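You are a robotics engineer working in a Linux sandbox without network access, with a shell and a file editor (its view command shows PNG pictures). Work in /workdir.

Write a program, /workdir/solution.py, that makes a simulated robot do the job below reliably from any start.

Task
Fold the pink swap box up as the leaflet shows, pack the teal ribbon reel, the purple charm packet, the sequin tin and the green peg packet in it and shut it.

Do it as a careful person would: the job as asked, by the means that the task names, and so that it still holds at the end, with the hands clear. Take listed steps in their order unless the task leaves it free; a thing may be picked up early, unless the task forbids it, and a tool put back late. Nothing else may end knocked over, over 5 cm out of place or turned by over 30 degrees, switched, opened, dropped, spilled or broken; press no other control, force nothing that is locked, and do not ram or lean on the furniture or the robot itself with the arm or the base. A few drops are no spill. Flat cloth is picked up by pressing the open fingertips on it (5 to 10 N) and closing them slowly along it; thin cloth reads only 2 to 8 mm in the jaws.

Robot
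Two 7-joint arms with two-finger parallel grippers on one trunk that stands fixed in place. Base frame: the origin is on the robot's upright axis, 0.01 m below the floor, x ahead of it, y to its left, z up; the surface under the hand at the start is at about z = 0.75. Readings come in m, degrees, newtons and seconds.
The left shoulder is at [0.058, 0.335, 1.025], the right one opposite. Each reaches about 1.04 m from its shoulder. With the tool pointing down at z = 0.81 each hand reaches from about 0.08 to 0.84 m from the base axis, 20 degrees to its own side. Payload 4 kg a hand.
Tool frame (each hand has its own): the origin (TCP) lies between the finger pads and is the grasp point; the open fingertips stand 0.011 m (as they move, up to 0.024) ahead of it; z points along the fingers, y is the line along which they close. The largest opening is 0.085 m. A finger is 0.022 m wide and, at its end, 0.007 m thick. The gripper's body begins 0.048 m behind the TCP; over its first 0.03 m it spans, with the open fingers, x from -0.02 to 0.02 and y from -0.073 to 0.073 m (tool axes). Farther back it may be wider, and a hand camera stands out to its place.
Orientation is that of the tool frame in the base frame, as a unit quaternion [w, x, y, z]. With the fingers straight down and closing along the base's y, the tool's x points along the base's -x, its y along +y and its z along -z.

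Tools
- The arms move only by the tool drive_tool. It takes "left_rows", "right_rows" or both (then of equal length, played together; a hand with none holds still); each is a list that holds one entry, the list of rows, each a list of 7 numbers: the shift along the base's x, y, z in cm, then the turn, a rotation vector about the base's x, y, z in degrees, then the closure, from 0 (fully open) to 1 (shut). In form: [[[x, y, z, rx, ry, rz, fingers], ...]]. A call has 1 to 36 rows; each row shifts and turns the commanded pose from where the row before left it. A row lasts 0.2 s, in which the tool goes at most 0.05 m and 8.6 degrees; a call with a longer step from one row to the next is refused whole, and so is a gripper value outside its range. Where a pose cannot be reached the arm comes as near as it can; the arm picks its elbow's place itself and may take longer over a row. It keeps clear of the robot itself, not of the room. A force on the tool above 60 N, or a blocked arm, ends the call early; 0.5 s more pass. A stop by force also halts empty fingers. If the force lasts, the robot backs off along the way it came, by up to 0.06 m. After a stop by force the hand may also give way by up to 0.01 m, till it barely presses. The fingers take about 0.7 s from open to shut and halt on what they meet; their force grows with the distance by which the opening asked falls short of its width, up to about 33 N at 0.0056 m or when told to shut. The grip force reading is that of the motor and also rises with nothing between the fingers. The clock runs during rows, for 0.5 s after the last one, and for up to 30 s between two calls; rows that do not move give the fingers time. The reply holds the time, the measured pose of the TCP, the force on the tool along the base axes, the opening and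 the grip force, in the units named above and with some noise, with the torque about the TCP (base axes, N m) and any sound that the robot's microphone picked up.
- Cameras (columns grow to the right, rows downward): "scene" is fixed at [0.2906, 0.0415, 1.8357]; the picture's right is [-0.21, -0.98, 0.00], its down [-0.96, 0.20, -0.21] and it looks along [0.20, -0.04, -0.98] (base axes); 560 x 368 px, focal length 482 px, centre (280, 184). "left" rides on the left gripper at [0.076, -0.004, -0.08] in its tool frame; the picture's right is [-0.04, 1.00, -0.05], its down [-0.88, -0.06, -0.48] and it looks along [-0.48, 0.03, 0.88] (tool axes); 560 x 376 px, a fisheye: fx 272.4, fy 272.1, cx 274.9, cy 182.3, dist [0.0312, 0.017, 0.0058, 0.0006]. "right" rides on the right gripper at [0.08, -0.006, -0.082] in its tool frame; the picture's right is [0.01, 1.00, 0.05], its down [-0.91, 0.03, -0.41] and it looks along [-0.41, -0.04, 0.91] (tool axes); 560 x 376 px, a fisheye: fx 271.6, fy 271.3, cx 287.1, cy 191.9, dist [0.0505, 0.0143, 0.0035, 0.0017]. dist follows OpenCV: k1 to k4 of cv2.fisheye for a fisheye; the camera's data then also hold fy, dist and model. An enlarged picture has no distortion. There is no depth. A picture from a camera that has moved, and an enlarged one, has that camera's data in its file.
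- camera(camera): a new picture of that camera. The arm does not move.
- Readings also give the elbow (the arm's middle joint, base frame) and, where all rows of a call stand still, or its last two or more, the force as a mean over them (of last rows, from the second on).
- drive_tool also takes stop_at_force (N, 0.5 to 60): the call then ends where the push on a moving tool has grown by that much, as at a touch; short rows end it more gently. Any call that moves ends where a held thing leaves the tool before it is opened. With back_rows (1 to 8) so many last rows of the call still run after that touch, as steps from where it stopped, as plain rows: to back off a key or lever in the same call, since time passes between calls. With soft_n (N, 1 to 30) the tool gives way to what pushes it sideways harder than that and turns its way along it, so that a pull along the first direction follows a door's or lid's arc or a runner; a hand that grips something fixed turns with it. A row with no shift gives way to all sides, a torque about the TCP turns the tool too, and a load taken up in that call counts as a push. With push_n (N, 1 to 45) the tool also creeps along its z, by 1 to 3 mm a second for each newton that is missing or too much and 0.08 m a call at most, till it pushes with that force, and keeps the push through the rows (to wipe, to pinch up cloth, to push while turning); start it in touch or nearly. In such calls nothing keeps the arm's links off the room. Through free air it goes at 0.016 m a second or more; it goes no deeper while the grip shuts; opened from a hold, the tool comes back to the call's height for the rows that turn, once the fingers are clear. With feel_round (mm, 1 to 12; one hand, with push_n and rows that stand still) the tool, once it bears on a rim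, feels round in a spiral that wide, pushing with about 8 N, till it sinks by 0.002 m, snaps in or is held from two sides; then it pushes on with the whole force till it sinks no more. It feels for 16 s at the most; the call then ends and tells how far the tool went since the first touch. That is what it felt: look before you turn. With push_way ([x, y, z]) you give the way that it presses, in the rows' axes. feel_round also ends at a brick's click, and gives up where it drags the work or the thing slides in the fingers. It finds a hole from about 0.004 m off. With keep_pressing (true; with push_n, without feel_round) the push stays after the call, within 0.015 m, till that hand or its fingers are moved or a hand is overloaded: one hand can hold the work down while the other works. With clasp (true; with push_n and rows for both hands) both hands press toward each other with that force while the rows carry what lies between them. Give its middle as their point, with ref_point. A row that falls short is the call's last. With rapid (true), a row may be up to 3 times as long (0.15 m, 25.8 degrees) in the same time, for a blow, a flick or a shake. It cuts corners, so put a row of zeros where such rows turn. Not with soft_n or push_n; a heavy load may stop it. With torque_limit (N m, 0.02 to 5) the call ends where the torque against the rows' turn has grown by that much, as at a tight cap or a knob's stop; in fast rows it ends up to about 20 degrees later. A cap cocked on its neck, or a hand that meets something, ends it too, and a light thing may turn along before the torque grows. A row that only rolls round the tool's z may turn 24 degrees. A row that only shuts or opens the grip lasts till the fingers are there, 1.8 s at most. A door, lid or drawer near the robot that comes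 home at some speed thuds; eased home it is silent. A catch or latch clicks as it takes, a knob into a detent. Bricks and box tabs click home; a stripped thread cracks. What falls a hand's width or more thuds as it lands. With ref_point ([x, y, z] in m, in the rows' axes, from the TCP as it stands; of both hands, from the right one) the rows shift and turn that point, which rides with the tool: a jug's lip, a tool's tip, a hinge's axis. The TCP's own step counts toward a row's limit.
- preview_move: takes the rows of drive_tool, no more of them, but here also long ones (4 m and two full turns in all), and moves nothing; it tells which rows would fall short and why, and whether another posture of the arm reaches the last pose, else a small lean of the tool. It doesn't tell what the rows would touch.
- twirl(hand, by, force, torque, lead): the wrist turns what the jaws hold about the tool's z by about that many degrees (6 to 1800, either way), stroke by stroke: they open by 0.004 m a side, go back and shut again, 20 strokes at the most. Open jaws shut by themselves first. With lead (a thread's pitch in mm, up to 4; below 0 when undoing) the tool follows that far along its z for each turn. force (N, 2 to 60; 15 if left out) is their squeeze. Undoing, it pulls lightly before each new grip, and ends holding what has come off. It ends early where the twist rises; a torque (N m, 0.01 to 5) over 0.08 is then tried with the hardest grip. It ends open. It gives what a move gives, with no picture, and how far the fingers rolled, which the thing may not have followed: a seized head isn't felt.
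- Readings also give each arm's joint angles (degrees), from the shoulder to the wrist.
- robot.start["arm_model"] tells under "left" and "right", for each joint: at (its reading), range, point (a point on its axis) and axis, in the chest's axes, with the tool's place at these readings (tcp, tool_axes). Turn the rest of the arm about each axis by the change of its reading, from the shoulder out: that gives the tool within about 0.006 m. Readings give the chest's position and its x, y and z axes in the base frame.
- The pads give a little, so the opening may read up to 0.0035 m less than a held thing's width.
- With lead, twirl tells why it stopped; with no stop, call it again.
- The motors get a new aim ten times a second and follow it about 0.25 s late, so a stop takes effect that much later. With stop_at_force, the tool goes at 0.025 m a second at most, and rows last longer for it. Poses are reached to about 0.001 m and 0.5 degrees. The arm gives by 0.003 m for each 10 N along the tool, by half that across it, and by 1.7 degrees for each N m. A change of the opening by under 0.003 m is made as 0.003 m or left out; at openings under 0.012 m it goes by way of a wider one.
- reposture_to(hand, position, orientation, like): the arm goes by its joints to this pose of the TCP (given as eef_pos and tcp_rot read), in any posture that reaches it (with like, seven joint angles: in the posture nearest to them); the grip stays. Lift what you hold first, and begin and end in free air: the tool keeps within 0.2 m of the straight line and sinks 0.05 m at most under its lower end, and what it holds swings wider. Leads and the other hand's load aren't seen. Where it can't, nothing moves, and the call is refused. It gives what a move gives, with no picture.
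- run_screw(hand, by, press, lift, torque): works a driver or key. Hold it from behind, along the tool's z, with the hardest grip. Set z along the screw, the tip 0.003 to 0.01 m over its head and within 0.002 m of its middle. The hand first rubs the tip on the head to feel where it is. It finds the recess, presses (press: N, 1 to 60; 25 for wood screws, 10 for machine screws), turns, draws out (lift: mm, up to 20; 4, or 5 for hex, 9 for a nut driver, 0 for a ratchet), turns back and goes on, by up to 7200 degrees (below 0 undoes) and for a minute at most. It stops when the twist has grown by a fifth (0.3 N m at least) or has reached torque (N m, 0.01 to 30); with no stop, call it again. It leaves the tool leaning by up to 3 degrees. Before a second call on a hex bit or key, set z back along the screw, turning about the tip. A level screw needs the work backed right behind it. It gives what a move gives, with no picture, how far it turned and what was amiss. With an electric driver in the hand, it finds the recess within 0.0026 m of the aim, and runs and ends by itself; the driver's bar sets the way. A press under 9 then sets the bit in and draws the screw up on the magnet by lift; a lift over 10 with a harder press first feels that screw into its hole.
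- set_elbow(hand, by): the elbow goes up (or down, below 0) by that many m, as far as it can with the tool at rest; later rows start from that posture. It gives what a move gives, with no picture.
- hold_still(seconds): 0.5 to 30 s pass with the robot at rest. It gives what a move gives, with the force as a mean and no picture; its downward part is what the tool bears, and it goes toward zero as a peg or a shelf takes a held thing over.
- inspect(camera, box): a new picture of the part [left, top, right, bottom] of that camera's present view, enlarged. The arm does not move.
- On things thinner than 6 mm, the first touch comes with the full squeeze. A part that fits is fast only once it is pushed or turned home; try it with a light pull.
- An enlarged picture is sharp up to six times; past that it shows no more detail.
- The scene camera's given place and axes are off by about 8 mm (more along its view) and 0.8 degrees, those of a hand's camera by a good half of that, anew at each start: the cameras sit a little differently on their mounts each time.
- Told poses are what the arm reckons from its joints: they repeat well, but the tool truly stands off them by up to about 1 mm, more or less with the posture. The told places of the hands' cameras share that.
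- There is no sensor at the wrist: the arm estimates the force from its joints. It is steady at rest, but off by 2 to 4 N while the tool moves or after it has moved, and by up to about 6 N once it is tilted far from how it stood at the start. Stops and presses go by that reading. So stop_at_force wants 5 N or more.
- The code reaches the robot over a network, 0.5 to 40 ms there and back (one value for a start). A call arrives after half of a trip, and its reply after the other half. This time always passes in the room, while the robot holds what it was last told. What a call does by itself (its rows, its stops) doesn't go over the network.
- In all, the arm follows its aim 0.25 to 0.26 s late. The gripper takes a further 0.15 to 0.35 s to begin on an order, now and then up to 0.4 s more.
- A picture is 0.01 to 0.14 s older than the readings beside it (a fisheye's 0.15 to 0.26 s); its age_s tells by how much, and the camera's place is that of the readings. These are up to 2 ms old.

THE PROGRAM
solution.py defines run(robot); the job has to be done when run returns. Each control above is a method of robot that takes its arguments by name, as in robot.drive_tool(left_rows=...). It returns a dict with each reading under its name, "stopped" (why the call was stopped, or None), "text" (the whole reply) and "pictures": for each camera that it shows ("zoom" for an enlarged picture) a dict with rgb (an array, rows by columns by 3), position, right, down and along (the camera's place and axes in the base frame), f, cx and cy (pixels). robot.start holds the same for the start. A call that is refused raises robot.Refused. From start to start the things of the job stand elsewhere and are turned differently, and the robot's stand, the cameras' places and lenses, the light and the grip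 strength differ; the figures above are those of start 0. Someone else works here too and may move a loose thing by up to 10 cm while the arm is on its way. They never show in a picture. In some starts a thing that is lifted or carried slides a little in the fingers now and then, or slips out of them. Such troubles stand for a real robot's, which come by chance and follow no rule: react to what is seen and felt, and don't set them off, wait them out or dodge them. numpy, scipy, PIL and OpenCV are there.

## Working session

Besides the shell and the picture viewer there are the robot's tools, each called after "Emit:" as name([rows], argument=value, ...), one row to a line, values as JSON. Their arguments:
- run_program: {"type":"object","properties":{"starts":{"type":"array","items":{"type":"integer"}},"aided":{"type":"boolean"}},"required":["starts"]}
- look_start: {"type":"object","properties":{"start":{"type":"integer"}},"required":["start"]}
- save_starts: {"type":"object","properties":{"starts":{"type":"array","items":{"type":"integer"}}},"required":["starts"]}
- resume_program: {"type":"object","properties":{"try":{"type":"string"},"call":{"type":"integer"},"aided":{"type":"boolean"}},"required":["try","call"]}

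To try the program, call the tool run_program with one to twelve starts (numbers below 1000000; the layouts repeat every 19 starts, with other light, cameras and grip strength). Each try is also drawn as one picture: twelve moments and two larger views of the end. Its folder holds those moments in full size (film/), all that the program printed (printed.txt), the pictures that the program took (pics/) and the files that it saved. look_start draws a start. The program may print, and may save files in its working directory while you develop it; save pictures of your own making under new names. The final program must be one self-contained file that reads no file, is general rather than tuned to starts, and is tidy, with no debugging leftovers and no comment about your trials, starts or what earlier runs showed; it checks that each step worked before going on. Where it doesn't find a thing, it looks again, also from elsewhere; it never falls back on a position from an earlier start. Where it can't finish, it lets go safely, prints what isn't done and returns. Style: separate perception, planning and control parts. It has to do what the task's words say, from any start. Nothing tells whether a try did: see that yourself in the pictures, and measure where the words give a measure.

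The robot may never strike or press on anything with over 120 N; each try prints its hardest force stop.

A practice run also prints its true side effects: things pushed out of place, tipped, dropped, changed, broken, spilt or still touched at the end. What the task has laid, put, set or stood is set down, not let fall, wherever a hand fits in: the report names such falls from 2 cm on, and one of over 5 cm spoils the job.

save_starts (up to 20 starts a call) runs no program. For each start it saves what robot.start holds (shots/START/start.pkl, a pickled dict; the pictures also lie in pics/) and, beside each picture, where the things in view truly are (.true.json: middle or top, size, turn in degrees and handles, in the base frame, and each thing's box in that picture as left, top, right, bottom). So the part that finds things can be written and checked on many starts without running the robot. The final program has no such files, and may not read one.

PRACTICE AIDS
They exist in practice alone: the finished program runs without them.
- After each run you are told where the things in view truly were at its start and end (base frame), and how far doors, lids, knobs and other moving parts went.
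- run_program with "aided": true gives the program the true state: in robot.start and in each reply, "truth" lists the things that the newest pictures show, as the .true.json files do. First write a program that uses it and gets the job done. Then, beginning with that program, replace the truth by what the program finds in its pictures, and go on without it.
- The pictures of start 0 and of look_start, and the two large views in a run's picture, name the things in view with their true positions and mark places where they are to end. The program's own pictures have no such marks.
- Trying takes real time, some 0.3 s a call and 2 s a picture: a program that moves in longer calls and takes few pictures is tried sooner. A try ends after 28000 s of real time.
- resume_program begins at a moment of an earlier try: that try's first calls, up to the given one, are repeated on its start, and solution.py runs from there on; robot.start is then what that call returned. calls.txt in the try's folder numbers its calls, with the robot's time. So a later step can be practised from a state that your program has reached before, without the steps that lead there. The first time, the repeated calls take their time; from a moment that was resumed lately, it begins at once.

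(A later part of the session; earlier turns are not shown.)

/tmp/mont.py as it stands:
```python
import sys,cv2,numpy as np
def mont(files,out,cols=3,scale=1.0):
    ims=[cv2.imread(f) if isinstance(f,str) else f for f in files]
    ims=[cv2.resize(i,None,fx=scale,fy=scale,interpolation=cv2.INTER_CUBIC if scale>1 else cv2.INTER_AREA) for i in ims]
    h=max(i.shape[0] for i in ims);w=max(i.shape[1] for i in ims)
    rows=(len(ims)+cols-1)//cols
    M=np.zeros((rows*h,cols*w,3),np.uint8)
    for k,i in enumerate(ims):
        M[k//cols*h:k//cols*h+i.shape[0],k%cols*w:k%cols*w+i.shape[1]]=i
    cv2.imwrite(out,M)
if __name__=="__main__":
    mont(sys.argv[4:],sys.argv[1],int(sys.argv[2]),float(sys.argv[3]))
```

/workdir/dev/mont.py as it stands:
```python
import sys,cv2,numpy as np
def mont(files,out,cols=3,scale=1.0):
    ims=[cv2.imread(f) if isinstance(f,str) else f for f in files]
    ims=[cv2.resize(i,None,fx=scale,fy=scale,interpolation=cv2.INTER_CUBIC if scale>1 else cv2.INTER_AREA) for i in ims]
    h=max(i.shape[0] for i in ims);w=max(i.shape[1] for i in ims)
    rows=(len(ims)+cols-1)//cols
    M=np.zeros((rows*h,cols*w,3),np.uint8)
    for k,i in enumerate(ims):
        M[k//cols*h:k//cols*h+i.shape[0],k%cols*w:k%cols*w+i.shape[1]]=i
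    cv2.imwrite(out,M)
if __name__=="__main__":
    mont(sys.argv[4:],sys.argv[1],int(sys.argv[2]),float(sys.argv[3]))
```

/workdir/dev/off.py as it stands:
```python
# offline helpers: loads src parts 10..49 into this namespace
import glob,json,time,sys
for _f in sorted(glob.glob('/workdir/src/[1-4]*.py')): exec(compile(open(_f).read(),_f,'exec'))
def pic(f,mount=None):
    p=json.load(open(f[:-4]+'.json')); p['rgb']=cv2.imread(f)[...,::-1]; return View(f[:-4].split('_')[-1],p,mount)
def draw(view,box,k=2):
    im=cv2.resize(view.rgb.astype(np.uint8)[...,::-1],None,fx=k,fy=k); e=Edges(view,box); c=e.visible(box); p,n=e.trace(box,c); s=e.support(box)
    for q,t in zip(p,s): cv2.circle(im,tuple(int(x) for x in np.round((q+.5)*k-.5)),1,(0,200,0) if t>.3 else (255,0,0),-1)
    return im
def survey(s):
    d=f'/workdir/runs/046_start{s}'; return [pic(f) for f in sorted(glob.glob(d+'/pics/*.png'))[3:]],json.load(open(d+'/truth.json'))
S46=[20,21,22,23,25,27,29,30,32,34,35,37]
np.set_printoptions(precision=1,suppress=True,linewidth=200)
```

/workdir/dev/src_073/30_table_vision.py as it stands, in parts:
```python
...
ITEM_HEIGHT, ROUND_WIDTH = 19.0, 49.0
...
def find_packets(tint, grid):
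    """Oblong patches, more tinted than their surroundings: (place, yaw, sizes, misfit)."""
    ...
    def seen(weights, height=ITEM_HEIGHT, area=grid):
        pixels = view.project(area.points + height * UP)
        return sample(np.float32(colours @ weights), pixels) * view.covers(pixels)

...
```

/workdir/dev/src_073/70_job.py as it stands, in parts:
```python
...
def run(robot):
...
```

```bash
cd /workdir && cat src/60_skills.py src/50_control.py
```

```text
class Worker:
    """What the robot knows of the scene, and the skills that the steps are made of."""

    def __init__(self, robot):
        self.arms = Arms(robot)
        self.box = self.table = self.work = None
        self.mounts, self.standards, self.items = {}, {}, {}

    @property
    def frame(self):
        return self.box.frame

    def hand_at(self, end):
        """The hand on the side of the box's FRONT or BACK."""
        return HANDS[end * self.frame.side < 0]

    def others(self, name):
        return [item for item in self.items.values() if item.name != name]

    def travel(self, hand, pose, height=70):
        return self.arms.travel(hand, pose, self.frame.origin[2] + height)

    def tip(self, hand):
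        return self.frame.local(self.arms.measured(hand).tip)

    def trace(self, hand, make_pose, rows, step, **options):
        """Moves the hand through the poses that `make_pose` gives for the box's frame and each row."""
        return self.arms.follow(hand, [make_pose(self.frame, *row) for row in rows], step, **options)

    def stroke(self, hand, points, lean, step, **options):
        """Moves the shut hand through (u, z) points in the box's middle plane."""
        poses = [self.frame.pose((u, 0, z), lean) for u, z in points]
        return self.arms.follow(hand, poses, step, **options)

    def rest(self, *hands):
        for hand in hands or HANDS:
            home = BASE.pose((440, 370 * OUTWARD[hand], self.frame.origin[2] + 230), camera=0)
            self.travel(hand, home, 230)
            self.arms.reposture(hand, home, [0, 15, 0, 95, 0, 70, 0])

    # ---- looking

    def view(self, hand):
        picture = self.arms.robot.camera(camera=hand)['pictures'][hand]
        return View(hand, picture, self.mounts.get(hand))

    def overviews(self):
        """Pairs of pictures of the whole table, each pair from other places."""
        arms = self.arms
        for x, y in ((420, 300), (500, 200), (360, 420)):
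            goals = {hand: BASE.pose((x, y * OUTWARD[hand], 1150), 30, 180, 0) for hand in HANDS}
            arms.move([{hand: aim.at_level(1150) for hand, aim in arms.aim.items()},
                       {hand: Pose(goals[hand].tip, aim.attitude, 0) for hand, aim in arms.aim.items()}])
            for hand in HANDS:
                arms.reposture(hand, goals[hand], [0, 0, 0, 80, 0, 70, 0])
            yield [self.view(hand) for hand in HANDS]

    def look(self, end, u, ranges=None):
        """The hand at that end looks from above `u` and measures the box's place and angles."""
        hand = self.hand_at(end)
        sightings = []
        for further, height in ((0, 150), (40, 220), (90, 180)):
            vantage = self.frame.pose((u + end * further, 15, height), 25, 90 - 45 * end)
            self.travel(hand, vantage, 115)
            sightings.append(track_box(self.view(hand), self.box, ranges or {}))
            box, fit = max(sightings, key=lambda sighting: sighting[1])
            if fit > GOOD_FIT:
                break
        if fit < POOR_FIT:
            raise Failure('the box cannot be made out')
        self.box = box
        return box.angles

    def note_items(self, views, names, grid):
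        """Looks for these items on the grid and returns the names of those not found."""
        found = {name: find_item(views, self.standards, name, grid) for name in names}
        self.items.update({name: item for name, item in found.items() if item})
        return [name for name in names if not found[name]]

    def search(self, names, first_views=()):
        """Looks for these items all over the table."""
        grid = Grid((580, 0, self.frame.origin[2]), 350, 720, 2.5)
        for views in itertools.chain(first_views, self.overviews()):
            names = self.note_items(views, names, grid)
            if not names:
                return
        raise Failure('not found: ' + ', '.join(names))

    # ---- working the card

    def feel_surface(self, hand, place):
        """The height of what lies under that place."""
        arms = self.arms
        self.travel(hand, BASE.pose(place + 25 * UP, camera=0))
        for _ in range(4):
            arms.shift(hand, -35 * UP, 4, stop_at_force=7)
            arms.shift(hand, -4 * UP, still=2)
            if arms.measured(hand).tip[2] - arms.aim[hand].tip[2] > 2:
                return arms.measured(hand).tip[2]
        raise Failure('the table was not felt')

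    def pin(self, end, u, lean=38, aside=0, check=True):
        """The hand at that end holds the card down at `u`, leaning out of the other's way."""
        arms, hand = self.arms, self.hand_at(end)
        towards = 90 - end * (90 - aside)
        for _ in range(3):
            high, low, pressed = (self.frame.pose((u, 0, z), lean, towards) for z in (60, 14, -12))
            self.travel(hand, high)
            landed = arms.follow(hand, [low], 5, stop_at_force=12) and arms.follow(hand, [pressed], 4, 2)
            if landed:
                self.ease_pin(end)
                if not check:
                    return
            self.look(-end, u - 165 * end)
            if landed and np.linalg.norm(self.tip(hand) - (u, 0, 5)) < 15:
                return
            self.unpin(end)
            u += 7 * end * (not landed)
        raise Failure('the card could not be held down')

    def ease_pin(self, end):
        """The holding hand gives way sideways, so that the card does not creep under it."""
        hand = self.hand_at(end)
        self.arms.shift(hand, self.arms.force(hand) * (0.55, 0.55, 0), still=2)

    def unpin(self, end):
        hand = self.hand_at(end)
        self.arms.shift(hand, 28 * UP, 7)
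        self.arms.shift(hand, 55 * UP, 20)

    def beside_table(self, hand, hinge):
        """Whether the finger, set down by the panel, would catch on the table's edge."""
        arms = self.arms
        if not -45 < self.table.depth(arms.aim[hand].tip) < 15:
            return False
        self.trace(hand, hinge.pose, [(8, 0, -6)], 3, still=1)
        return arms.measured(hand).tip[2] - arms.aim[hand].tip[2] < 2.2

    def lift_edge(self, end, hinge, sweep=60):
        """Presses on the edge of a flat panel and lifts it by friction, till a finger fits under.

        The card gives way with the hand that holds it, so the stroke is moved after it.
        """
        arms, hand = self.arms, self.hand_at(end)
        sag = hinge.outward[1]       # an arm bends down as it pushes away from the robot
        for press in (19, 21, 23, 25):
            self.travel(hand, hinge.pose(self.frame, 8, 0, 8))
            low = -0.7 if self.beside_table(hand, hinge) else -3.5
            way_in = [(8, 0, low), (0, 0, low), (-press, 0, low + 1 + 3 * sag)]
            self.trace(hand, hinge.pose, way_in, 3, still=1)
            moved = hinge.moved_in(1.5 * np.clip(1 - hinge.clearance(self.tip(hand)), 0, 10))
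            arc = [(-press, angle, 5 * sag + 3) for angle in np.linspace(0, sweep, 16)]
            self.trace(hand, moved.pose, [(-press, 0, low + 1 + 5 * sag), *arc], 4)
            lifted = np.linalg.norm(arms.measured(hand).tip - arms.aim[hand].tip) > 7
            self.trace(hand, hinge.pose, [(0, sweep - 4), (9, sweep - 14), (15, 28)], 6)
            self.box = self.box.folded({hinge.name: 26 * lifted})
            self.look(end, hinge.u + end * (140 if hinge.bearing % 180 else 60),
                      {hinge.name: (20 * lifted, 60)})
            if lifted or hinge.edge_height(self.box) > 18:
                return
        raise Failure(f'the {hinge.name} did not come up')

    def fold_up(self, end, hinge, sweep, least, ranges):
        """Sweeps a lifted panel far over and holds it there, so that it springs back to upright."""
        hand = self.hand_at(end)
        for _ in range(3):
            self.travel(hand, hinge.pose(self.frame, 5, 0, 1))
            self.trace(hand, hinge.pose, [(-8, 0), *[(-11, a) for a in np.linspace(10, sweep, 17)]], 7)
            self.arms.wait(10)
            self.trace(hand, hinge.pose, [(-11, a) for a in np.linspace(sweep, 50, 7)], 12)
            self.ease_pin(-end)
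            angle = self.look(end, hinge.u + end * 120, ranges)[hinge.name]
            if angle > least:
                return
            sweep = min(sweep + least + 9 - angle, 174)
        if angle < least - 7:
            raise Failure(f'the {hinge.name} does not stay up')

    def fold_ear(self, end, sign):
        hand, sweep = self.hand_at(end), 158
        ears = {s: f'{EDGE_NAME[s]} {END_NAME[end]} ear' for s in EDGE_NAME}
        ranges = {**SIDES_UP, **dict.fromkeys(ears.values(), (-40, 110))}
        for _ in range(3):
            self.travel(hand, ear_pose(self.frame, end, sign, -35, 30))
            self.trace(hand, ear_pose, [(end, sign, a) for a in np.linspace(-35, sweep, 19)], 8, still=5)
            self.trace(hand, ear_pose, [(end, sign, a) for a in np.linspace(sweep, 55, 8)], 12)
            angle = self.look(end, 150 * end, ranges)[ears[sign]]
            if angle > 80:
                return
            sweep += 4
        if angle < 68:
            raise Failure(f'the {ears[sign]} does not stay in')

    # ---- handling the items

    def holds(self, hand):
        return self.arms.measured(hand).gap > max(self.arms.aim[hand].gap + 0.5, 15)

    def squeeze(self, hand, width):
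        """Shuts the jaws little by little, no further than it takes to hold the item."""
        for gap in np.arange(width - 3, width - 16, -3.5):
            self.arms.set_gap(hand, gap)
            if self.holds(hand) and self.arms.grip_force(hand) > 12:
                return True
        return False

    def sight(self, grasp, item):
        """Finds the item anew: from just above it, from further off, or anywhere on the table."""
        grid = Grid(item.place, 160, 160, 1.5)
        for back, height in ((0, 60), (90, 150)):
            place = item.place - back * np.array([*cos_sin(grasp.bearing), 0])
            self.travel(grasp.hand, grasp_pose(grasp, place, height, WIDEST))
            if not self.note_items([self.view(grasp.hand)], [item.name], grid):
                return
        self.search([item.name])
        self.rest()

    def pick(self, name):
        """Takes hold of the item.  Returns the grasp, or None."""
        arms = self.arms
        for _ in range(6):
            expected = self.items[name]
            approach = plan_grasp(expected, self.others(name), self.box)
            self.sight(approach, expected)
            item = self.items[name]
            grasp = plan_grasp(item, self.others(name), self.box)
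            if grasp.hand != approach.hand:
                self.rest(approach.hand)
            if np.linalg.norm(item.place - expected.place) > 15:
                continue
            if grasp.room < WEDGED:
                break
            above, around = (grasp_pose(grasp, item.place, z, grasp.gap)
                             for z in (56 if grasp.room < 10 else grasp.height + 20, grasp.height))
            self.travel(grasp.hand, above, 60)
            if (arms.follow(grasp.hand, [around], 5, stop_at_force=10)
                    and self.squeeze(grasp.hand, grasp.width)):
                return grasp
            arms.set_gap(grasp.hand, above.gap)
            arms.follow(grasp.hand, [above], 10)
        self.rest()
        return None

    def carry(self, name, hand, pose):
        """Takes the held item to that pose, gently.  False if it slipped out or met something."""
        arms = self.arms
        pose = pose._replace(gap=arms.aim[hand].gap)
        level = self.frame.origin[2] + (66 if len(self.box.standing_points()) else 40)
        arrived = False
        if (arms.follow(hand, [arms.aim[hand].at_level(level)], 12) and self.holds(hand)
                and arms.follow(hand, [pose.at_level(level)], 30, 1) and self.holds(hand)):
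            arms.follow(hand, [pose.at_level(pose.tip[2] - 1.5)], 5, stop_at_force=8)
            arrived = self.holds(hand) and arms.measured(hand).tip[2] < pose.tip[2] + 10
        self.items[name] = self.items[name]._replace(
            place=arms.measured(hand).at_level(self.frame.origin[2]).tip,
            yaw=np.degrees(np.arctan2(*arms.aim[hand].attitude[1::-1, 0])))
        return arrived

    def release(self, hand):
        arms = self.arms
        arms.set_gap(hand, arms.measured(hand).gap + 8)
        arms.shift(hand, 55 * UP, 12)

    def put_down(self, name, hand, poses):
        """Sets the held item down at the first of these poses that is free.  False if it slipped."""
        for pose in poses:
            arrived = self.carry(name, hand, pose)
            if arrived or not self.holds(hand):
                self.release(hand)
                return arrived
        raise Failure(f'there is no room for the {name}')

    def parking_poses(self, name, grasp):
        """Poses that leave the item out of the way, turned so that it is easy to take again."""
        zone, taken = work_zone(self.frame, self.work), [item.place for item in self.others(name)]
        lengthwise = not KINDS[name].round and grasp.width == self.items[name].length
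        turned = grasp._replace(bearing=45 * OUTWARD[grasp.hand] * lengthwise)
        for _ in range(3):
            taken.append(parking_spot(self.table, zone, grasp.hand, taken))
            yield grasp_pose(turned, taken[-1], GRIP_HEIGHT, 0)

    def let_go(self):
        """Sets down what is held and takes both hands away."""
        arms = self.arms
        for hand in HANDS:
            if self.holds(hand):
                arms.follow(hand, [arms.aim[hand].at_level(self.frame.origin[2])], 5, stop_at_force=8)
            arms.set_gap(hand, arms.measured(hand).gap + 10)
            arms.shift(hand, -40 * arms.aim[hand].attitude[:, 2], 10)
        if self.box:
            self.rest()

# ======================================================================================
# Control
# ======================================================================================

class Failure(Exception):
    """A step could not be done."""


class Arms:
    """Moves the hands by poses of their fingertips and keeps track of what was commanded."""

    TIP = 24.0                       # of the shut fingers, ahead of the TCP

    def __init__(self, robot):
        self.robot, self.reading, self.clicks = robot, robot.start, 0
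        self.aim = {hand: self.measured(hand) for hand in HANDS}

    def measured(self, hand):
        attitude = Rotation.from_quat(np.roll(self.reading[hand + '_tcp_rot'], -1)).as_matrix()
        tip = 1000 * np.array(self.reading[hand + '_eef_pos']) + self.TIP * attitude[:, 2]
        return Pose(tip, attitude, 1000 * self.reading[hand + '_finger_gap'])

    def force(self, hand):
        return np.array(self.reading.get(hand + '_mean force', self.reading[hand + '_contact_force']))

    def grip_force(self, hand):
        return self.reading[hand + '_grasp_force']

    def adopt(self, hand):
        """Takes the measured pose as the commanded one."""
        self.aim[hand] = self.measured(hand)._replace(gap=self.aim[hand].gap)

    def rows(self, hands, goals, step):
        """Rows that take these hands to their goals together."""
        changes = {}
        for hand in hands:
            start, goal = self.aim[hand], goals.get(hand, self.aim[hand])
            angles = np.degrees(Rotation.from_matrix(goal.attitude @ start.attitude.T).as_rotvec())
            changes[hand], self.aim[hand] = (start, goal.tip - start.tip, angles), goal
        count = int(np.ceil(max(max(np.linalg.norm(shift) / step, np.linalg.norm(angles) / 8, 1)
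                                for _, shift, angles in changes.values())))
        rows = {}
        for hand, (start, shift, angles) in changes.items():
            track = [t * shift - self.TIP * turn(t * angles) @ start.attitude[:, 2]
                     for t in np.linspace(0, 1, count + 1)]
            closure = float(np.clip(1 - self.aim[hand].gap / WIDEST, 0, 1))
            rows[hand] = [[*map(float, move / 10), *map(float, angles / count), closure]
                          for move in np.diff(track, axis=0)]
        return rows

    def move(self, way, step=35, still=0, **options):
        """Goes through a list of {hand: pose}, by `step` mm a row.  False if it fell short."""
        hands = [hand for hand in HANDS if any(hand in goals for goals in way)]
        legs = [self.rows(hands, goals, step) for goals in [*way, *[{}] * still]]
        rows = {hand: [row for leg in legs for row in leg[hand]] for hand in hands}
        for first in range(0, len(rows[hands[0]]), 36):
            self.reading = self.robot.drive_tool(
                **{hand + '_rows': [rows[hand][first:first + 36]] for hand in hands}, **options)
            self.clicks += sum(line.count('click') for line in self.reading['text'].splitlines()
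                               if 'heard' in line)
            if self.reading['stopped'] or 'out of reach' in self.reading['text']:
                for hand in HANDS if self.reading['stopped'] else hands:
                    self.adopt(hand)
                return False
        return True

    def follow(self, hand, poses, step=35, still=0, **options):
        return self.move([{hand: pose} for pose in poses], step, still, **options)

    def shift(self, hand, offset, step=35, still=0, **options):
        aim = self.aim[hand]
        return self.follow(hand, [aim._replace(tip=aim.tip + offset)], step, still, **options)

    def set_gap(self, hand, gap):
        self.follow(hand, [self.aim[hand]._replace(gap=gap)], still=3)

    def settle(self, hand, pose):
        """In free air: makes up for whatever the hand is short of this pose."""
        for _ in range(3):
            tip, attitude, _ = self.measured(hand)
            if np.linalg.norm(tip - pose.tip) < 2.0 and np.linalg.norm(attitude - pose.attitude) < 0.04:
                return True
            if np.linalg.norm(self.force(hand)) < 12:
                self.adopt(hand)
                self.follow(hand, [pose], 15, still=1)
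        return False

    def travel(self, hand, pose, level):
        """Up to that level, across, and down to a pose in free air."""
        start, over = (p.at_level(max(level, p.tip[2])) for p in (self.aim[hand], pose))
        self.follow(hand, [start, over], still=1)
        return self.settle(hand, over) and (level <= pose.tip[2] or self.follow(hand, [pose], 12))

    def reposture(self, hand, pose, joints):
        """Goes to the pose, if it can with the elbow back in its best place."""
        try:
            self.reading = self.robot.reposture_to(
                hand=hand, position=((pose.tip - self.TIP * pose.attitude[:, 2]) / 1000).tolist(),
                orientation=np.roll(Rotation.from_matrix(pose.attitude).as_quat(), 1).tolist(),
                like=joints)
            self.adopt(hand)
        except self.robot.Refused:
            self.follow(hand, [pose])

    def wait(self, seconds):
        self.reading = self.robot.hold_still(seconds=seconds)
```

```bash
cd /workdir && cat src/30_table_vision.py src/40_plan.py
```

```text
# Colours are logs of R, G and B against those of the card.  `tint` weighs them so that the item
# stands out; `green` and `blue` are the ranges of its G - R and B - G.
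Kind = namedtuple('Kind', 'round tint green blue')
KINDS = {
    'teal ribbon reel': Kind(True, (-1, 0.5, 0.5), (0.5, 1.4), (-0.14, 0.15)),
    'purple charm packet': Kind(False, (-0.5, -0.5, 1), (-0.15, 0.25), (0.15, 0.7)),
    'sequin tin': Kind(True, (0.5, 0.5, -1), (-0.1, 0.3), (-1.5, -0.3)),
    'green peg packet': Kind(False, (-1, 1, 0), (0.45, 1.1), (-0.5, -0.14)),
}
ITEM_HEIGHT, ROUND_WIDTH = 19.0, 49.0
Item = namedtuple('Item', 'name place yaw length width quality')


def card_colour(view, box):
    """Log RGB of the flat blank.  It serves as this camera's colour standard."""
    flat = np.stack(np.meshgrid(np.arange(-280, 130, 10), np.arange(-70, 71, 10), CARD), -1)
    colours = sample(view.rgb, view.project(box.frame.point(flat[:, :, 0])))
    return np.log(np.median(colours, axis=(0, 1)) + 12)


def find_labels(tint, grid):
    """Round labels, more tinted than their rim all round: (place, yaw, sizes, misfit)."""
    def tint_at(offset):
        return cv2.warpAffine(tint, np.column_stack([np.eye(2), -offset / grid.step]),
                              grid.shape[::-1], borderMode=cv2.BORDER_REPLICATE)

    def roundness(radius):
        drops = np.array([tint_at((radius - 3) * spoke) - tint_at((radius + 3) * spoke)
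                          for spoke in np.column_stack(cos_sin(np.arange(0, 360, 22.5)))])
        return np.mean(np.tanh(7 * drops - 0.3), axis=0)

    score = cv2.GaussianBlur(np.max([roundness(r) for r in (15, 17, 19)], axis=0), (0, 0), 1.0)
    for cell in grid.peaks(score, 0.4):
        yield grid.points[cell], 0, (ROUND_WIDTH, ROUND_WIDTH), ((1 - score[cell]) / 0.25) ** 2


def find_packets(tint, grid):
    """Oblong patches, more tinted than their surroundings: (place, yaw, sizes, misfit)."""
    around, within = (cv2.blur(tint, (int(size / grid.step),) * 2) for size in (100, 24))
    for cell in grid.peaks(within - around, 0.1):
        patches = ndimage.label(ndimage.binary_fill_holes(2 * tint > around[cell] + within[cell]))[0]
        if patches[cell]:
            hull = cv2.convexHull(np.float32(grid.points[patches == patches[cell]][:, :2]))
            middle, size, yaw = cv2.minAreaRect(hull)
            sizes = np.sort(size)[::-1] + grid.step
            shape = np.array([*sizes, cv2.contourArea(hull) / max(size[0] * size[1], 1)])
            yield (np.array([*middle, grid.points[cell][2]]), yaw + 90 * (size[1] > size[0]), sizes,
                   np.sum(((shape - (58, 36, 0.96)) / (9, 7, 0.15)) ** 2))


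def sightings(view, standard, name, grid):
    """All that looks like this item on the grid."""
    kind = KINDS[name]
    colours = np.log(cv2.GaussianBlur(view.rgb, (0, 0), 0.7) + 12) - standard

    def seen(weights, height=ITEM_HEIGHT, area=grid):
        pixels = view.project(area.points + height * UP)
        return sample(np.float32(colours @ weights), pixels) * view.covers(pixels)

    if kind.round:
        found = find_labels(seen(kind.tint), grid)
    else:                            # only the footprint is coloured at both heights
        found = find_packets(np.minimum(seen(kind.tint), seen(kind.tint, 0)), grid)
    for place, yaw, sizes, misfit in found:
        for weights, span in (((-1, 1, 0), kind.green), ((0, -1, 1), kind.blue)):
            hue = np.median(seen(weights, area=Grid(place, 11, 11, 1)))
            misfit += ((hue - np.clip(hue, *span)) / 0.06) ** 2
        yield Item(name, place, yaw, *sizes, np.exp(-misfit / 2))


def find_item(views, standards, name, grid):
    """The best sighting of the item on the grid, or None.  Views that agree back each other."""
    found = [item for view in views for item in sightings(view, standards[view.camera], name, grid)]

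    def backing(item):
        return 2 * item.quality + sum(other.quality for other in found
                                      if np.linalg.norm(other.place - item.place) < 25)
    return max((item for item in found if item.quality > 0.15), key=backing, default=None)


class Table:
    """Where the table top is bare, and the line of its edge on the robot's side."""

    def __init__(self, views, box):
        self.grid = grid = Grid((560, 0, box.frame.origin[2]), 400, 760, 4)
        blank = grid.fill(box.outlines()) > 0
        distance = grid.step * ndimage.distance_transform_edt(~blank)
        seeds = (distance > 12) & (distance < 30)
        self.bare = np.any([self.bare_in(view, seeds) for view in views], axis=0)
        self.normal, self.offset = self.near_edge(self.bare | (distance < 12), distance < 12)

    def bare_in(self, view, seeds):
        """Smooth areas that reach the seeds, and have the colour that prevails there."""
        colours = np.log(cv2.GaussianBlur(view.rgb, (0, 0), 1.3) + 12)
        slopes = np.linalg.norm(np.hypot(*np.gradient(colours, axis=(0, 1))), axis=-1)
        pixels = view.project(self.grid.points)
        colours, slopes, covered = sample(colours, pixels), sample(slopes, pixels), view.covers(pixels)
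        seeds = seeds & covered
        colours -= np.median(colours[seeds], axis=0)
        brightness = colours.mean(axis=-1)
        hue = np.linalg.norm(colours - brightness[..., None], axis=-1)
        smooth = slopes < 0.012 + 2.5 * np.percentile(slopes[seeds], 40)
        labels = ndimage.label(ndimage.binary_opening(
            smooth & covered & (hue < 0.13) & (abs(brightness) < 0.5), iterations=3))[0]
        counts = np.bincount(labels[seeds & (hue < 0.05) & (abs(brightness) < 0.2)])
        return (labels > 0) & np.isin(labels, np.flatnonzero(counts > 0.08 * counts.sum()))

    def near_edge(self, top, ignored):
        """The line across which the top sets in most sharply."""
        best = (-np.inf, None, None)
        for angle in np.arange(-25, 25.1, 0.5):
            normal = np.array([*cos_sin(angle), 0])
            bins = np.clip(self.grid.points[~ignored] @ normal / 4, 0, None).astype(int)
            counts = np.bincount(bins, top[~ignored], 160)[:160]
            rise = counts[3:] - 2 * counts[:-3]
            best = max(best, (rise.max(), normal, 4.0 * rise.argmax()), key=lambda b: b[0])
        return best[1:]

    def depth(self, points):
        """How far points lie beyond the near edge."""
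        return np.asarray(points) @ self.normal - self.offset


# ======================================================================================
# Planning
# ======================================================================================

BASE = Frame((0, 0, 0), 0)           # the robot's own frame, for bearings counted from x to y
SHOULDER = {'left': np.array([58, 335, 1025]), 'right': np.array([58, -335, 1025])}
OUTWARD = {'left': 1, 'right': -1}
WRIST, WRIST_REACH = 334.0, 670.0    # behind the fingertips; from the shoulder, with a margin
FINGER, WIDEST = 11.0, 85.0          # half the fingers' width; their largest opening
LID_PIN = -194.0                     # where the flat lid is held down
GRIP_HEIGHT, GRIP_LEAN = 8.0, 10.0
SLOTS = {                            # clear of the wings, and of a finger between the round items
    'teal ribbon reel': (-34, -40), 'sequin tin': (-34, 40),
    'purple charm packet': (32, -34), 'green peg packet': (32, 34)}
WEDGED = -7.0                        # a grasp with less room would take a wall along
Grasp = namedtuple('Grasp', 'hand bearing lean width gap aside height room')


def rectangle(frame, u0, u1, v0, v1):
    return frame.point([(u0, v0, 0), (u1, v0, 0), (u1, v1, 0), (u0, v1, 0)])


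def work_frame(table, frame, farthest):
    """A place square to the robot, with the box's floor on the table as far as reach allows."""
    for x in range(430, 700, 5):
        work = Frame((x, 40 * frame.side, frame.origin[2]), 90 * frame.side)
        borne = np.all(table.depth(work.point([(-235, 0, 0), (0, 0, 0), (190, 0, 0)])) > (50, 70, 40))
        if borne and (x >= farthest or np.all(table.depth(rectangle(work, -90, 90, -85, 85)) > 25)):
            break
    return work


def slide_frames(start, end):
    shift, angle = end.origin - start.origin, wrap(end.yaw - start.yaw)
    return [start.moved(*(t * shift[:2]), t * angle) for t in np.linspace(0, 1, 13)]


def work_zone(frame, work):
    """Polygons that the blank and the low hands sweep over."""
    return [rectangle(work, -400, 255, -170, 170), rectangle(frame, -70, 20, 0, 175),
            *[rectangle(f, -340, 190, -130, 130) for f in slide_frames(frame, work)]]


def zone_distance(zone, place):
    point = (float(place[0]), float(place[1]))
    return min(-cv2.pointPolygonTest(np.float32(polygon[:, :2]), point, True) for polygon in zone)


def parking_spot(table, zone, hand, taken):
    """A bare spot near that hand, clear of the work, of the table's edges and of taken places."""
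    grid, points = table.grid, table.grid.points
    room = np.min([
        grid.step * ndimage.distance_transform_edt(np.pad(table.bare, 1))[1:-1, 1:-1] - 60,
        grid.step * ndimage.distance_transform_edt(1 - grid.fill(zone)) - 80,
        table.depth(points) - 80,
        *[np.linalg.norm(points - place, axis=-1) - 120 for place in taken]], axis=0)
    way = np.linalg.norm(points[..., :2] - (460, 450 * OUTWARD[hand]), axis=-1)
    return points[np.unravel_index(np.argmin(way - 10 * np.minimum(room, 0)), grid.shape)]


def grasp_pose(grasp, place, height, gap):
    tip = place + (*np.multiply(grasp.aside, cos_sin(grasp.bearing)), height)
    return BASE.pose(tip, grasp.lean, grasp.bearing + 180, grasp.bearing, gap)


def item_outline(item):
    c, s = cos_sin(np.arange(0, 360, 10))
    scale = 2 if KINDS[item.name].round else 2 * np.maximum(abs(c), abs(s))
    return Frame(item.place, item.yaw).point(
        np.column_stack([item.length * c / scale, item.width * s / scale, 0 * c]))


def plan_grasp(item, others, box):
    """A grasp in reach and clear of other things: upright and across the width, if it can be."""
    beside = [other for other in others if np.linalg.norm(other.place - item.place) > 33]
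    height = GRIP_HEIGHT + 14 * (len(beside) < len(others))      # it may lie on another one
    obstacles = np.vstack([box.standing_points(), *map(item_outline, beside)]) - item.place
    hand = 'left' if item.place[1] > 0 else 'right'
    ahead = np.degrees(np.arctan2(*(item.place - SHOULDER[hand])[1::-1]))
    if KINDS[item.name].round:
        ways = [(roll, ROUND_WIDTH) for roll in range(-90, 91, 10)]
    else:
        ways = [(wrap(item.yaw - ahead + 90 * k), (item.width, item.length)[k % 2]) for k in range(4)]

    def grasps():
        for (roll, width), spare, aside in itertools.product(ways, (22, 15, 9), (0, -7, 7)):
            gap = min(width + spare, WIDEST)
            offsets = (obstacles @ BASE.attitude(camera=ahead + roll))[:, :2] - (aside, 0)
            room = (abs(offsets) - (FINGER, gap / 2 + 13)).max(axis=1).min(initial=99)
            for lean in (GRIP_LEAN, 20, 30):
                yield Grasp(hand, ahead + roll, lean, width, gap, aside, height, room)

    def cost(grasp):
        tip, attitude, _ = grasp_pose(grasp._replace(aside=0), item.place, 80, 0)
        stretch = np.linalg.norm(tip - WRIST * attitude[:, 2] - SHOULDER[hand]) - WRIST_REACH
        return (20 * max(stretch, 0) + np.interp(grasp.room, (-FINGER, 0, 15), (1500, 150, 0))
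                + 10 * grasp.lean + 6 * grasp.width - 15 * (grasp.gap - grasp.width)
                + 20 * abs(grasp.aside) + abs(grasp.bearing - ahead))
    return min(grasps(), key=cost)


class Hinge(namedtuple('Hinge', 'name u v bearing width')):
    """A point on a crease that lies on the table, as the centre of a shut hand's strokes."""

    @property
    def outward(self):
        return np.array([*cos_sin(self.bearing), 0])

    def pose(self, frame, beyond, angle, rise=0.0):
        """The fingers' flat side `beyond` the edge of the panel when that stands at this angle."""
        out, up = (self.width + beyond) * np.array(cos_sin(angle))
        return frame.pose((self.u, self.v, MID + up + rise) + (FINGER + out) * self.outward,
                          -2, self.bearing, 270 if self.bearing % 180 else self.bearing)

    def clearance(self, tip):
        """How far the fingers are from the edge of the flat panel."""
        return (tip - (self.u, self.v, 0)) @ self.outward - self.width - FINGER

    def moved_in(self, distance):
        u, v = (self.u, self.v) - distance * self.outward[:2]
        return self._replace(u=u, v=v)

    def edge_height(self, box):
        edge = (self.u, self.v) + self.width * self.outward[:2]
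        return box.frame.local(box.point(self.name, edge))[2]


def side_hinge(sign, u):
    return Hinge(EDGE_NAME[sign] + ' side', u, sign * HALF_WIDTH, 90 * sign, WALL)


def wing_hinge(sign, u):
    return Hinge(EDGE_NAME[sign] + ' wing', u, sign * WING_V, 90 * sign, WING - 1)


FRONT_END = Hinge('inner', 137, 0, 0, INNER_END - 137)
BACK_END = Hinge('flap', FLAP_U, 0, 180, FLAP)


def ear_pose(frame, end, sign, angle, stand_off=14.5):
    """The finger against the outer face of an ear; `end` is the sign of its u."""
    c, s = cos_sin(angle)
    return frame.pose((end * (EAR_U + 36 * c + stand_off * s), sign * (85 - 36 * s + stand_off * c), 15))


def jaw_pose(frame, u, z, lean, gap, finger):
    """Open jaws, leaning to u, with the tip of one finger (the sign of its side) at (u, z)."""
    c, s = cos_sin(lean)
    out, back = -finger * gap / 2, np.interp(gap, [0, 25, 51, 70, 85], [0, 1, 3.5, 8, 13])
    return frame.pose((u + out * c - back * s, 0, z - out * s - back * c), lean, gap=gap)


def scoop_pose(frame, radius, angle):
    """The lower jaw under the inner wall, placed about the front wall's crease."""
    c, s = cos_sin(angle)
    return jaw_pose(frame, 85.5 + radius * c, MID + radius * s, 42, 36, 1)


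def tuck_pose(frame, u, z, lean=0.0):
    """A shut hand with its flat side to the front wall, and that side's lower edge at (u, z)."""
    c, s = cos_sin(lean)
    return frame.pose((u - FINGER * c, 0, z + FINGER * s), lean, camera=0)


def corner_pose(frame, lean, press):
    """The shut fingers' end face, leaning, against the upper crease of the upright front wall."""
    c, s = cos_sin(lean)
    out = MID - press
    return frame.pose((HALF_LENGTH + out * s - 5 * c, 0, MID + WALL + out * c + 5 * s), lean, camera=0)


def flap_pose(frame, swing, bend, depth, pull=0.0, gap=0.0):
    """Jaws on the flap, `depth` from its crease, with back wall and lid swung up in one line."""
    place = np.array([-HALF_LENGTH, 0, MID])
    for length, angle in ((WALL + LID + pull, swing), (depth, swing + bend)):
        c, s = cos_sin(angle)
        place += (-length * c, 0, length * s)
    return frame.pose(place, swing + bend - 90, gap=gap)


def palm_pose(frame, lean):
    """The fingers' backs on the lid's crease, so that they roll the lid over as they lean."""
    c, s = cos_sin(lean)
    return frame.pose((-88.2 - 10 * c - 18 * s, 0, 50 + 10 * s - 18 * c), lean)
```

```bash
cd /workdir && d=$(ls -d runs/073_start66); sed -n '395,413p' $d/calls.txt | cut -c1-260; grep -n -E '^(39[5-9]|40[0-9]|41[01]) ' $d/printed.txt | cut -c1-220; ls $d/pics | sed -n '1,400p' | grep -E '^(39|40|41)'
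```

```text
395 829.5 s drive_tool
396 830.4 s reposture_to
397 832.5 s drive_tool
398 833.2 s drive_tool
399 833.2 s camera
400 834.4 s drive_tool
401 835.7 s drive_tool
402 837.0 s drive_tool
403 838.7 s drive_tool
404 840.0 s drive_tool
405 841.3 s drive_tool
406 842.6 s drive_tool
407 844.5 s drive_tool
408 845.5 s drive_tool
409 847.4 s drive_tool
410 848.1 s drive_tool
411 848.1 s camera
412 849.8 s drive_tool
413 849.9 s camera
409:395 rest l 330,43,230 e 1,0,0 F 0,2,1  [0 1 0 y0] 
410:396 rest l 330,43,230 e 0,0,0 F 1,1,1  [0 1 0 y0] 
411:397 sight r -483,2,69 e 0,0,-1 F 1,-1,-1 g85.3/0  [0 1 0 y0] 
412:398 sight r -483,3,60 e -1,1,0 F 0,0,-1 g85.3/0  [0 1 0 y0] 
413:399 ITEM green peg packet [ 486. -441.] q0.96 59x34 yaw 45 ([0.484, -0.44, 0.746], [0.06, 0.034, 0.017], 45.0, 0)
414:400 pick r -481,1,60 e 1,1,0 F 1,0,-1 g56.4/0  [0 1 0 y0] 
415:401 pick r -482,1,27 e 0,0,-1 F -1,-1,-2 g56.4/0  [0 1 0 y0] 
416:402 pick r -482,1,9 e 0,1,1 F 1,0,2 g56.4/1  [0 1 0 y0] 
417:403 squeeze r -482,1,7 e 0,0,-1 F 0,0,0 g31.6/0  [0 1 0 y0] 
418:404 squeeze r -482,1,7 e 0,0,-1 F -1,-1,-1 g28.4/0  [0 1 0 y0] 
419:405 squeeze r -482,1,7 e 0,0,-1 F -1,-1,-1 g24.3/0  [0 1 0 y0] 
420:406 squeeze r -482,1,7 e 0,0,-1 F -1,-1,-1 g21.3/0  [0 1 0 y0] 
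421:407 pick r -482,1,7 e 0,0,-1 F -1,-1,-1 g56.4/0  [0 1 0 y0] 
422:408 pick r -482,1,28 e 0,0,0 F 0,-1,0 g56.4/0  [0 1 0 y0] 
423:409 sight r -482,1,70 e 0,0,0 F 1,1,-3 g85.3/0  [0 1 0 y0] 
424:410 sight r -482,1,59 e 0,1,-1 F -1,-1,-2 g85.3/0  [0 1 0 y0] 
425:411 ITEM green peg packet None ([0.533, -0.462, 0.755], [0.06, 0.034, 0.017], 51.0, 90)
394_left.json
394_left.png
398_left.json
398_left.png
403_right.json
403_right.png
417_right.json
417_right.png
```

```bash
cd /workdir && ls runs/073_start66/pics | tail -60 | grep png | tr '\n' ' '; cat dev/ireg.py; python3 dev/mont.py v/m.png 2 1 runs/073_start66/pics/403_right.png runs/073_start66/pics/417_right.png
```

```text
528_right.png 533_left.png 534_right.png 542_left.png 547_left.png 549_left.png 553_left.png 554_right.png 567_left.png 569_left.png 573_left.png 574_right.png 586_left.png 588_left.png 592_left.png 593_right.png 606_left.png 608_left.png 612_left.png 613_right.png 632_left.png 635_left.png 639_left.png 640_right.png 648_left.png 657_right.png 659_right.png 676_left.png 687_left.png 703_left.png # item finder regression on aided runs: ireg.py [python statements to patch]
exec(open('/workdir/dev/off.py').read())
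import pickle,re,ast,base64,zlib,multiprocessing as mp
cv2.setNumThreads(1)
def cases():
    for d in sorted(glob.glob('/workdir/runs/0[5-9]*_start*')):
        try: S=json.load(open(d+'/states.json')); t=open(d+'/printed.txt').read()
        except Exception: continue
        if 'survey' not in S or 'make_room' not in S: continue
        st=pickle.loads(zlib.decompress(base64.b64decode(S['make_room'][1]))); z=st['box'][2]['frame'][2]['origin'][2]
        P=[p for p in sorted(glob.glob(d+'/pics/*.png')) if not p.split('/')[-1].startswith('000_')]
        C=[int(l.split()[0]) for l in open(d+'/calls.txt') if 'camera' in l]; M=dict(zip(C,P))
        for n,name,tr in re.findall(r'(\d+) ITEM ([a-z ]+) (?:None|\[.*?) (\(\[.*)',t):
            c,s,y,ti=ast.literal_eval(tr); n=int(n); far=n==S['make_room'][0]
            if far or n in M: yield dict(run=d.split('/')[-1],n=n,name=name,files=P[:2] if far else [M[n]],far=far,c=np.array([c[0]*1000,c[1]*1000,z]),s=s,y=y,mounts=st['mounts'],std=st['standards'])
    cal=pickle.load(open('/workdir/dev/cal46.pkl','rb'))
    for s in S46:
        V,T=survey(s); o,y,m=cal[s]; B=Box(Frame(o,y)); W=V[1:3]
        for v in W: v.remount(m[v.camera])
        for name in KINDS: yield dict(run='046_start%d'%s,n=0,name=name,files=sorted(glob.glob(f'/workdir/runs/046_start{s}/pics/*.png'))[4:6],far=True,c=np.array([*np.array(T[name]['centre'][:2])*1000,o[2]]),s=T[name]['size'],y=T[name]['yaw'],mounts=m,std={v.camera:card_colour(v,B) for v in W})
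def one(l):
    V=[pic(f,l['mounts'][f[:-4].split('_')[-1]]) for f in l['files']]
    it=find_item(V,l['std'],l['name'],Grid((580,0,l['c'][2]),350,720,2.5) if l['far'] else Grid(l['c'],160,160,1.5))
    return it and (np.linalg.norm(it.place-l['c']),it.quality,it.length,it.width,0 if KINDS[l['name']].round else (it.yaw-l['y']+90)%180-90)
def report(L,show=True):
    with mp.Pool() as p: R=p.map(one,L)
    for name in KINDS:
      for far in (True,False):
        r=[(l,x) for l,x in zip(L,R) if l['name']==name and l['far']==far]; ok=np.array([x for l,x in r if x and x[0]<20])
        if not r: continue
        print(name[:6],'far ' if far else 'near',len(r),'none',sum(x is None for l,x in r),'wrong',sum(bool(x and x[0]>=20) for l,x in r),'err',np.percentile(ok[:,0],[50,95,100]),'q',np.percentile(100*ok[:,1],[0,5,50]),'size',np.percentile(ok[:,2],[5,50,95]),np.percentile(ok[:,3],[5,50,95]))
        if show:
            for l,x in r:
                if not x or x[0]>(8 if far else 4.5) or abs(x[4])>6: print('   ',l['run'],l['n'],l['files'][0].split('/')[-1],x and np.array(x))
if __name__=='__main__':
    exec(' '.join(sys.argv[1:])); report(list(cases()))
```

```bash
cd /workdir && python3 - <<'E'
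import glob
d='runs/073_start66'
P=[p for p in sorted(glob.glob(d+'/pics/*.png')) if not p.split('/')[-1].startswith('000_')]
C=[int(l.split()[0]) for l in open(d+'/calls.txt') if 'camera' in l]; M=dict(zip(C,P))
import subprocess
subprocess.run(['python3','dev/mont.py','v/m.png','2','1']+[M[n] for n in (399,411,474,476)])
E
```

```text
(no output)
```

View /workdir/v/m.png

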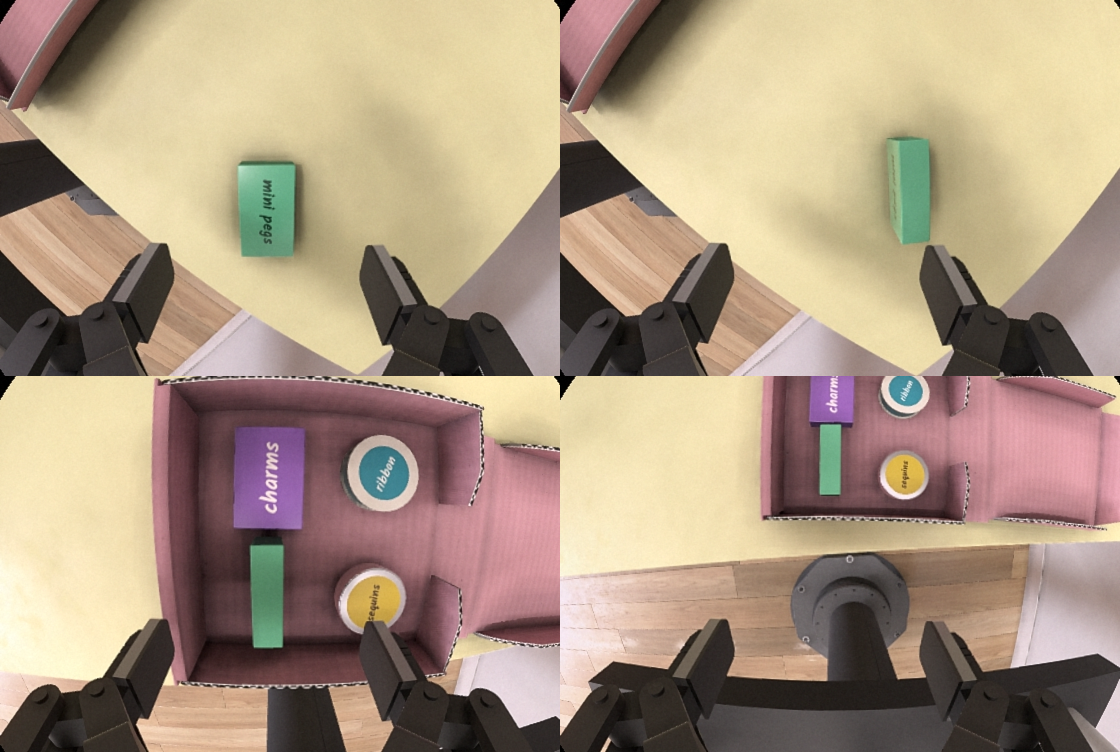

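```bash
cd /workdir && cat dev/ed.py && python3 - <<'E'
exec(open('dev/ed.py').read())
f='src/30_table_vision.py'
s=open(f).read()
s=s.replace('''def find_packets(tint, grid):
    """Oblong patches, more tinted than their surroundings: (place, yaw, sizes, misfit)."""''','''def find_packets(tint, grid, width, doubt):
    """Oblong patches, more tinted than their surroundings: (place, yaw, sizes, misfit)."""''')
s=s.replace('''                   np.sum(((shape - (58, 36, 0.96)) / (9, 7, 0.15)) ** 2))''','''                   doubt + np.sum(((shape - (PACKET_LENGTH, width, 0.96)) / (9, 7, 0.15)) ** 2))''')
s=s.replace('''        found = find_packets(np.minimum(seen(kind.tint), seen(kind.tint, 0)), grid)
''','''        found = [patch for width, height, doubt in PACKET_LIES for patch in find_packets(
            np.minimum(seen(kind.tint, height), seen(kind.tint, 0)), grid, width, doubt)]
''')
s=s.replace('''ITEM_HEIGHT, ROUND_WIDTH = 19.0, 49.0
''','''ITEM_HEIGHT, ROUND_WIDTH, PACKET_LENGTH, PACKET_WIDTH = 19.0, 49.0, 58.0, 36.0
PACKET_LIES = (                      # width, height and how unlikely it is: flat, or on its side
    (PACKET_WIDTH, ITEM_HEIGHT, 0.0), (ITEM_HEIGHT, PACKET_WIDTH, 2.0))
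''')
open('/tmp/30_new.py','w').write(s)
E
cd dev; (time python3 ireg.py) > /tmp/ireg_old.txt 2>&1; cp /tmp/30_new.py ../src/30_table_vision.py;  (time python3 ireg.py) > /tmp/ireg_new.txt 2>&1; diff /tmp/ireg_old.txt /tmp/ireg_new.txt | cut -c1-200
```

```text
import glob
def rep(a,b,n=1):
    hit=[f for f in glob.glob('/workdir/src/*.py')+['/workdir/dev/debug.py'] if a in open(f).read()]
    assert len(hit)==1,(hit,a[:70]); s=open(hit[0]).read(); assert n==0 or s.count(a)==n,(s.count(a),a[:70]); open(hit[0],'w').write(s.replace(a,b))
def between(a,b,new):
    hit=[f for f in glob.glob('/workdir/src/*.py') if a in open(f).read()]; assert len(hit)==1,(hit,a)
    s=open(hit[0]).read(); i=s.index(a); j=s.index(b,i+1) if b else len(s); open(hit[0],'w').write(s[:i]+new+s[j:])
12,23c12
< green  near 135 none 19 wrong 0 err [ 1.7  6.9 12.2] q [15.1 27.6 88.3] size [54.5 58.6 65. ] [28.5 33.9 36.4]
<     073_start66 411 461_right.png None
<     073_start66 413 463_right.png None
<     073_start66 418 469_right.png [ 5.   0.2 64.  23.5  1.1]
<     073_start66 425 476_right.png None
<     073_start66 427 478_right.png None
<     073_start66 432 483_right.png [ 5.3  0.2 63.8 23.2 -0.3]
<     073_start66 448 500_right.png None
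<     073_start66 450 502_right.png None
<     073_start66 455 507_right.png [ 5.1  0.2 63.1 23.7 -0.5]
<     073_start66 474 526_right.png None
<     073_start66 476 528_right.png None
---
> green  near 135 none 0 wrong 0 err [ 1.7  6.4 12.2] q [22.1 30.2 86. ] size [54.5 59.  64.6] [19.3 33.3 36.4]
25,26d13
<     073_start66 494 547_left.png None
<     073_start66 496 549_left.png None
28,29d14
<     073_start66 513 567_left.png None
<     073_start66 515 569_left.png None
31,32d15
<     073_start66 532 586_left.png None
<     073_start66 534 588_left.png None
34,35d16
<     073_start66 551 606_left.png None
<     073_start66 553 608_left.png None
37,38d17
<     073_start66 577 632_left.png None
<     073_start66 579 635_left.png None
40c19
<     073_start71 401 451_right.png None
---
>     073_start71 401 451_right.png [ 8.1  0.2 52.5 13.5  1. ]
44,46c23,25
< real	0m44.813s
< user	1m13.363s
< sys	0m3.840s
---
> real	1m3.376s
> user	1m45.358s
> sys	0m3.943s
```

```bash
cd /workdir && grep ITEM runs/073_start71/printed.txt | cut -c1-160; python3 dev/mont.py v/m.png 2 1 runs/073_start71/pics/451_right.png runs/073_start71/pics/453_right.png; head -12 /tmp/ireg_new.txt
```

```text
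21 ITEM teal ribbon reel [548. 360.] q0.96 49x49 yaw 0 ([0.549, 0.36, 0.752], [0.045, 0.045, 0.019], 105.0, 0)
21 ITEM purple charm packet [ 815. -235.] q0.55 48x34 yaw 45 ([0.814, -0.235, 0.751], [0.052, 0.035, 0.017], 46.0, 0)
21 ITEM sequin tin [635. 350.] q0.97 49x49 yaw 0 ([0.637, 0.348, 0.752], [0.048, 0.048, 0.019], 94.0, 0)
21 ITEM green peg packet [ 637. -286.] q0.81 58x32 yaw 117 ([0.635, -0.285, 0.752], [0.06, 0.034, 0.018], 116.0, 0)
24 ITEM green peg packet [ 635. -289.] q0.65 59x34 yaw 117 ([0.635, -0.285, 0.752], [0.06, 0.034, 0.018], 116.0, 0)
302 ITEM teal ribbon reel [549. 358.] q0.82 49x49 yaw 0 ([0.549, 0.36, 0.752], [0.045, 0.045, 0.019], 105.0, 0)
315 ITEM teal ribbon reel [488.   5.] q1.00 49x49 yaw 0 ([0.491, 0.007, 0.755], [0.045, 0.045, 0.019], 102.0, 0)
324 ITEM sequin tin [638. 347.] q0.81 49x49 yaw 0 ([0.637, 0.348, 0.752], [0.048, 0.048, 0.019], 94.0, 0)
336 ITEM sequin tin [408.   2.] q1.00 49x49 yaw 0 ([0.409, 0.005, 0.755], [0.048, 0.048, 0.019], 97.0, 0)
345 ITEM purple charm packet [ 819. -236.] q0.81 52x35 yaw 45 ([0.814, -0.235, 0.751], [0.052, 0.035, 0.017], 46.0, 0)
358 ITEM purple charm packet [ 525. -570.] q0.74 51x36 yaw 0 ([0.521, -0.567, 0.751], [0.052, 0.035, 0.017], 0.0, 0)
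367 ITEM purple charm packet [ 525. -572.] q0.72 51x34 yaw 0 ([0.521, -0.567, 0.751], [0.052, 0.035, 0.017], 0.0, 0)
380 ITEM purple charm packet [481.  71.] q0.63 50x36 yaw 0 ([0.479, 0.073, 0.754], [0.052, 0.035, 0.017], 0.0, 0)
389 ITEM green peg packet [ 499. -450.] q0.88 57x33 yaw 0 ([0.495, -0.448, 0.752], [0.06, 0.034, 0.018], 0.0, 0)
401 ITEM green peg packet None ([0.471, -0.298, 0.752], [0.06, 0.034, 0.018], 179.0, 0)
403 ITEM green peg packet [ 472. -302.] q0.32 58x26 yaw 0 ([0.471, -0.298, 0.752], [0.06, 0.034, 0.018], 179.0, 0)
412 ITEM green peg packet [ 474. -297.] q0.32 58x26 yaw 0 ([0.471, -0.298, 0.752], [0.06, 0.034, 0.018], 179.0, 0)
424 ITEM green peg packet [ 453. -348.] q0.86 61x33 yaw 178 ([0.449, -0.351, 0.752], [0.06, 0.034, 0.018], 179.0, 0)
427 ITEM green peg packet [ 454. -354.] q0.90 57x33 yaw 0 ([0.449, -0.351, 0.752], [0.06, 0.034, 0.018], 179.0, 0)
440 ITEM green peg packet [414.  69.] q0.97 58x34 yaw 0 ([0.411, 0.071, 0.755], [0.06, 0.034, 0.018], 0.0, 0)
teal r far  59 none 0 wrong 0 err [1.8 4.5 6.7] q [36.2 93.5 96.1] size [49. 49. 49.] [49. 49. 49.]
teal r near 89 none 0 wrong 0 err [1.5 3.4 3.4] q [82.  92.3 99.3] size [49. 49. 49.] [49. 49. 49.]
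purple far  59 none 0 wrong 0 err [1.8 4.3 8.1] q [52.6 64.6 92. ] size [51.4 57.3 60. ] [34.1 36.6 39.4]
    065_start4 21 006_left.png [ 8.1  0.9 59.  37.5  2.9]
purple near 111 none 0 wrong 0 err [1.5 3.  5.9] q [60.1 68.  81.4] size [51.2 56.2 60. ] [35.4 39.  42. ]
    073_start71 345 393_right.png [ 4.6  0.8 52.2 35.8  0.5]
    073_start71 358 407_right.png [ 4.8  0.7 51.  34.5  0. ]
    073_start71 367 416_right.png [ 5.9  0.7 51.  34.5  0. ]
sequin far  59 none 0 wrong 0 err [1.6 3.2 3.6] q [71.2 74.7 95.6] size [49. 49. 49.] [49. 49. 49.]
sequin near 112 none 0 wrong 0 err [1.5 3.2 4.5] q [18.7 76.8 99.5] size [49. 49. 49.] [49. 49. 49.]
green  far  59 none 0 wrong 0 err [1.1 3.6 7. ] q [26.2 46.9 82.9] size [53.8 57.3 62.1] [28.5 32.5 35.6]
green  near 135 none 0 wrong 0 err [ 1.7  6.4 12.2] q [22.1 30.2 86. ] size [54.5 59.  64.6] [19.3 33.3 36.4]
```

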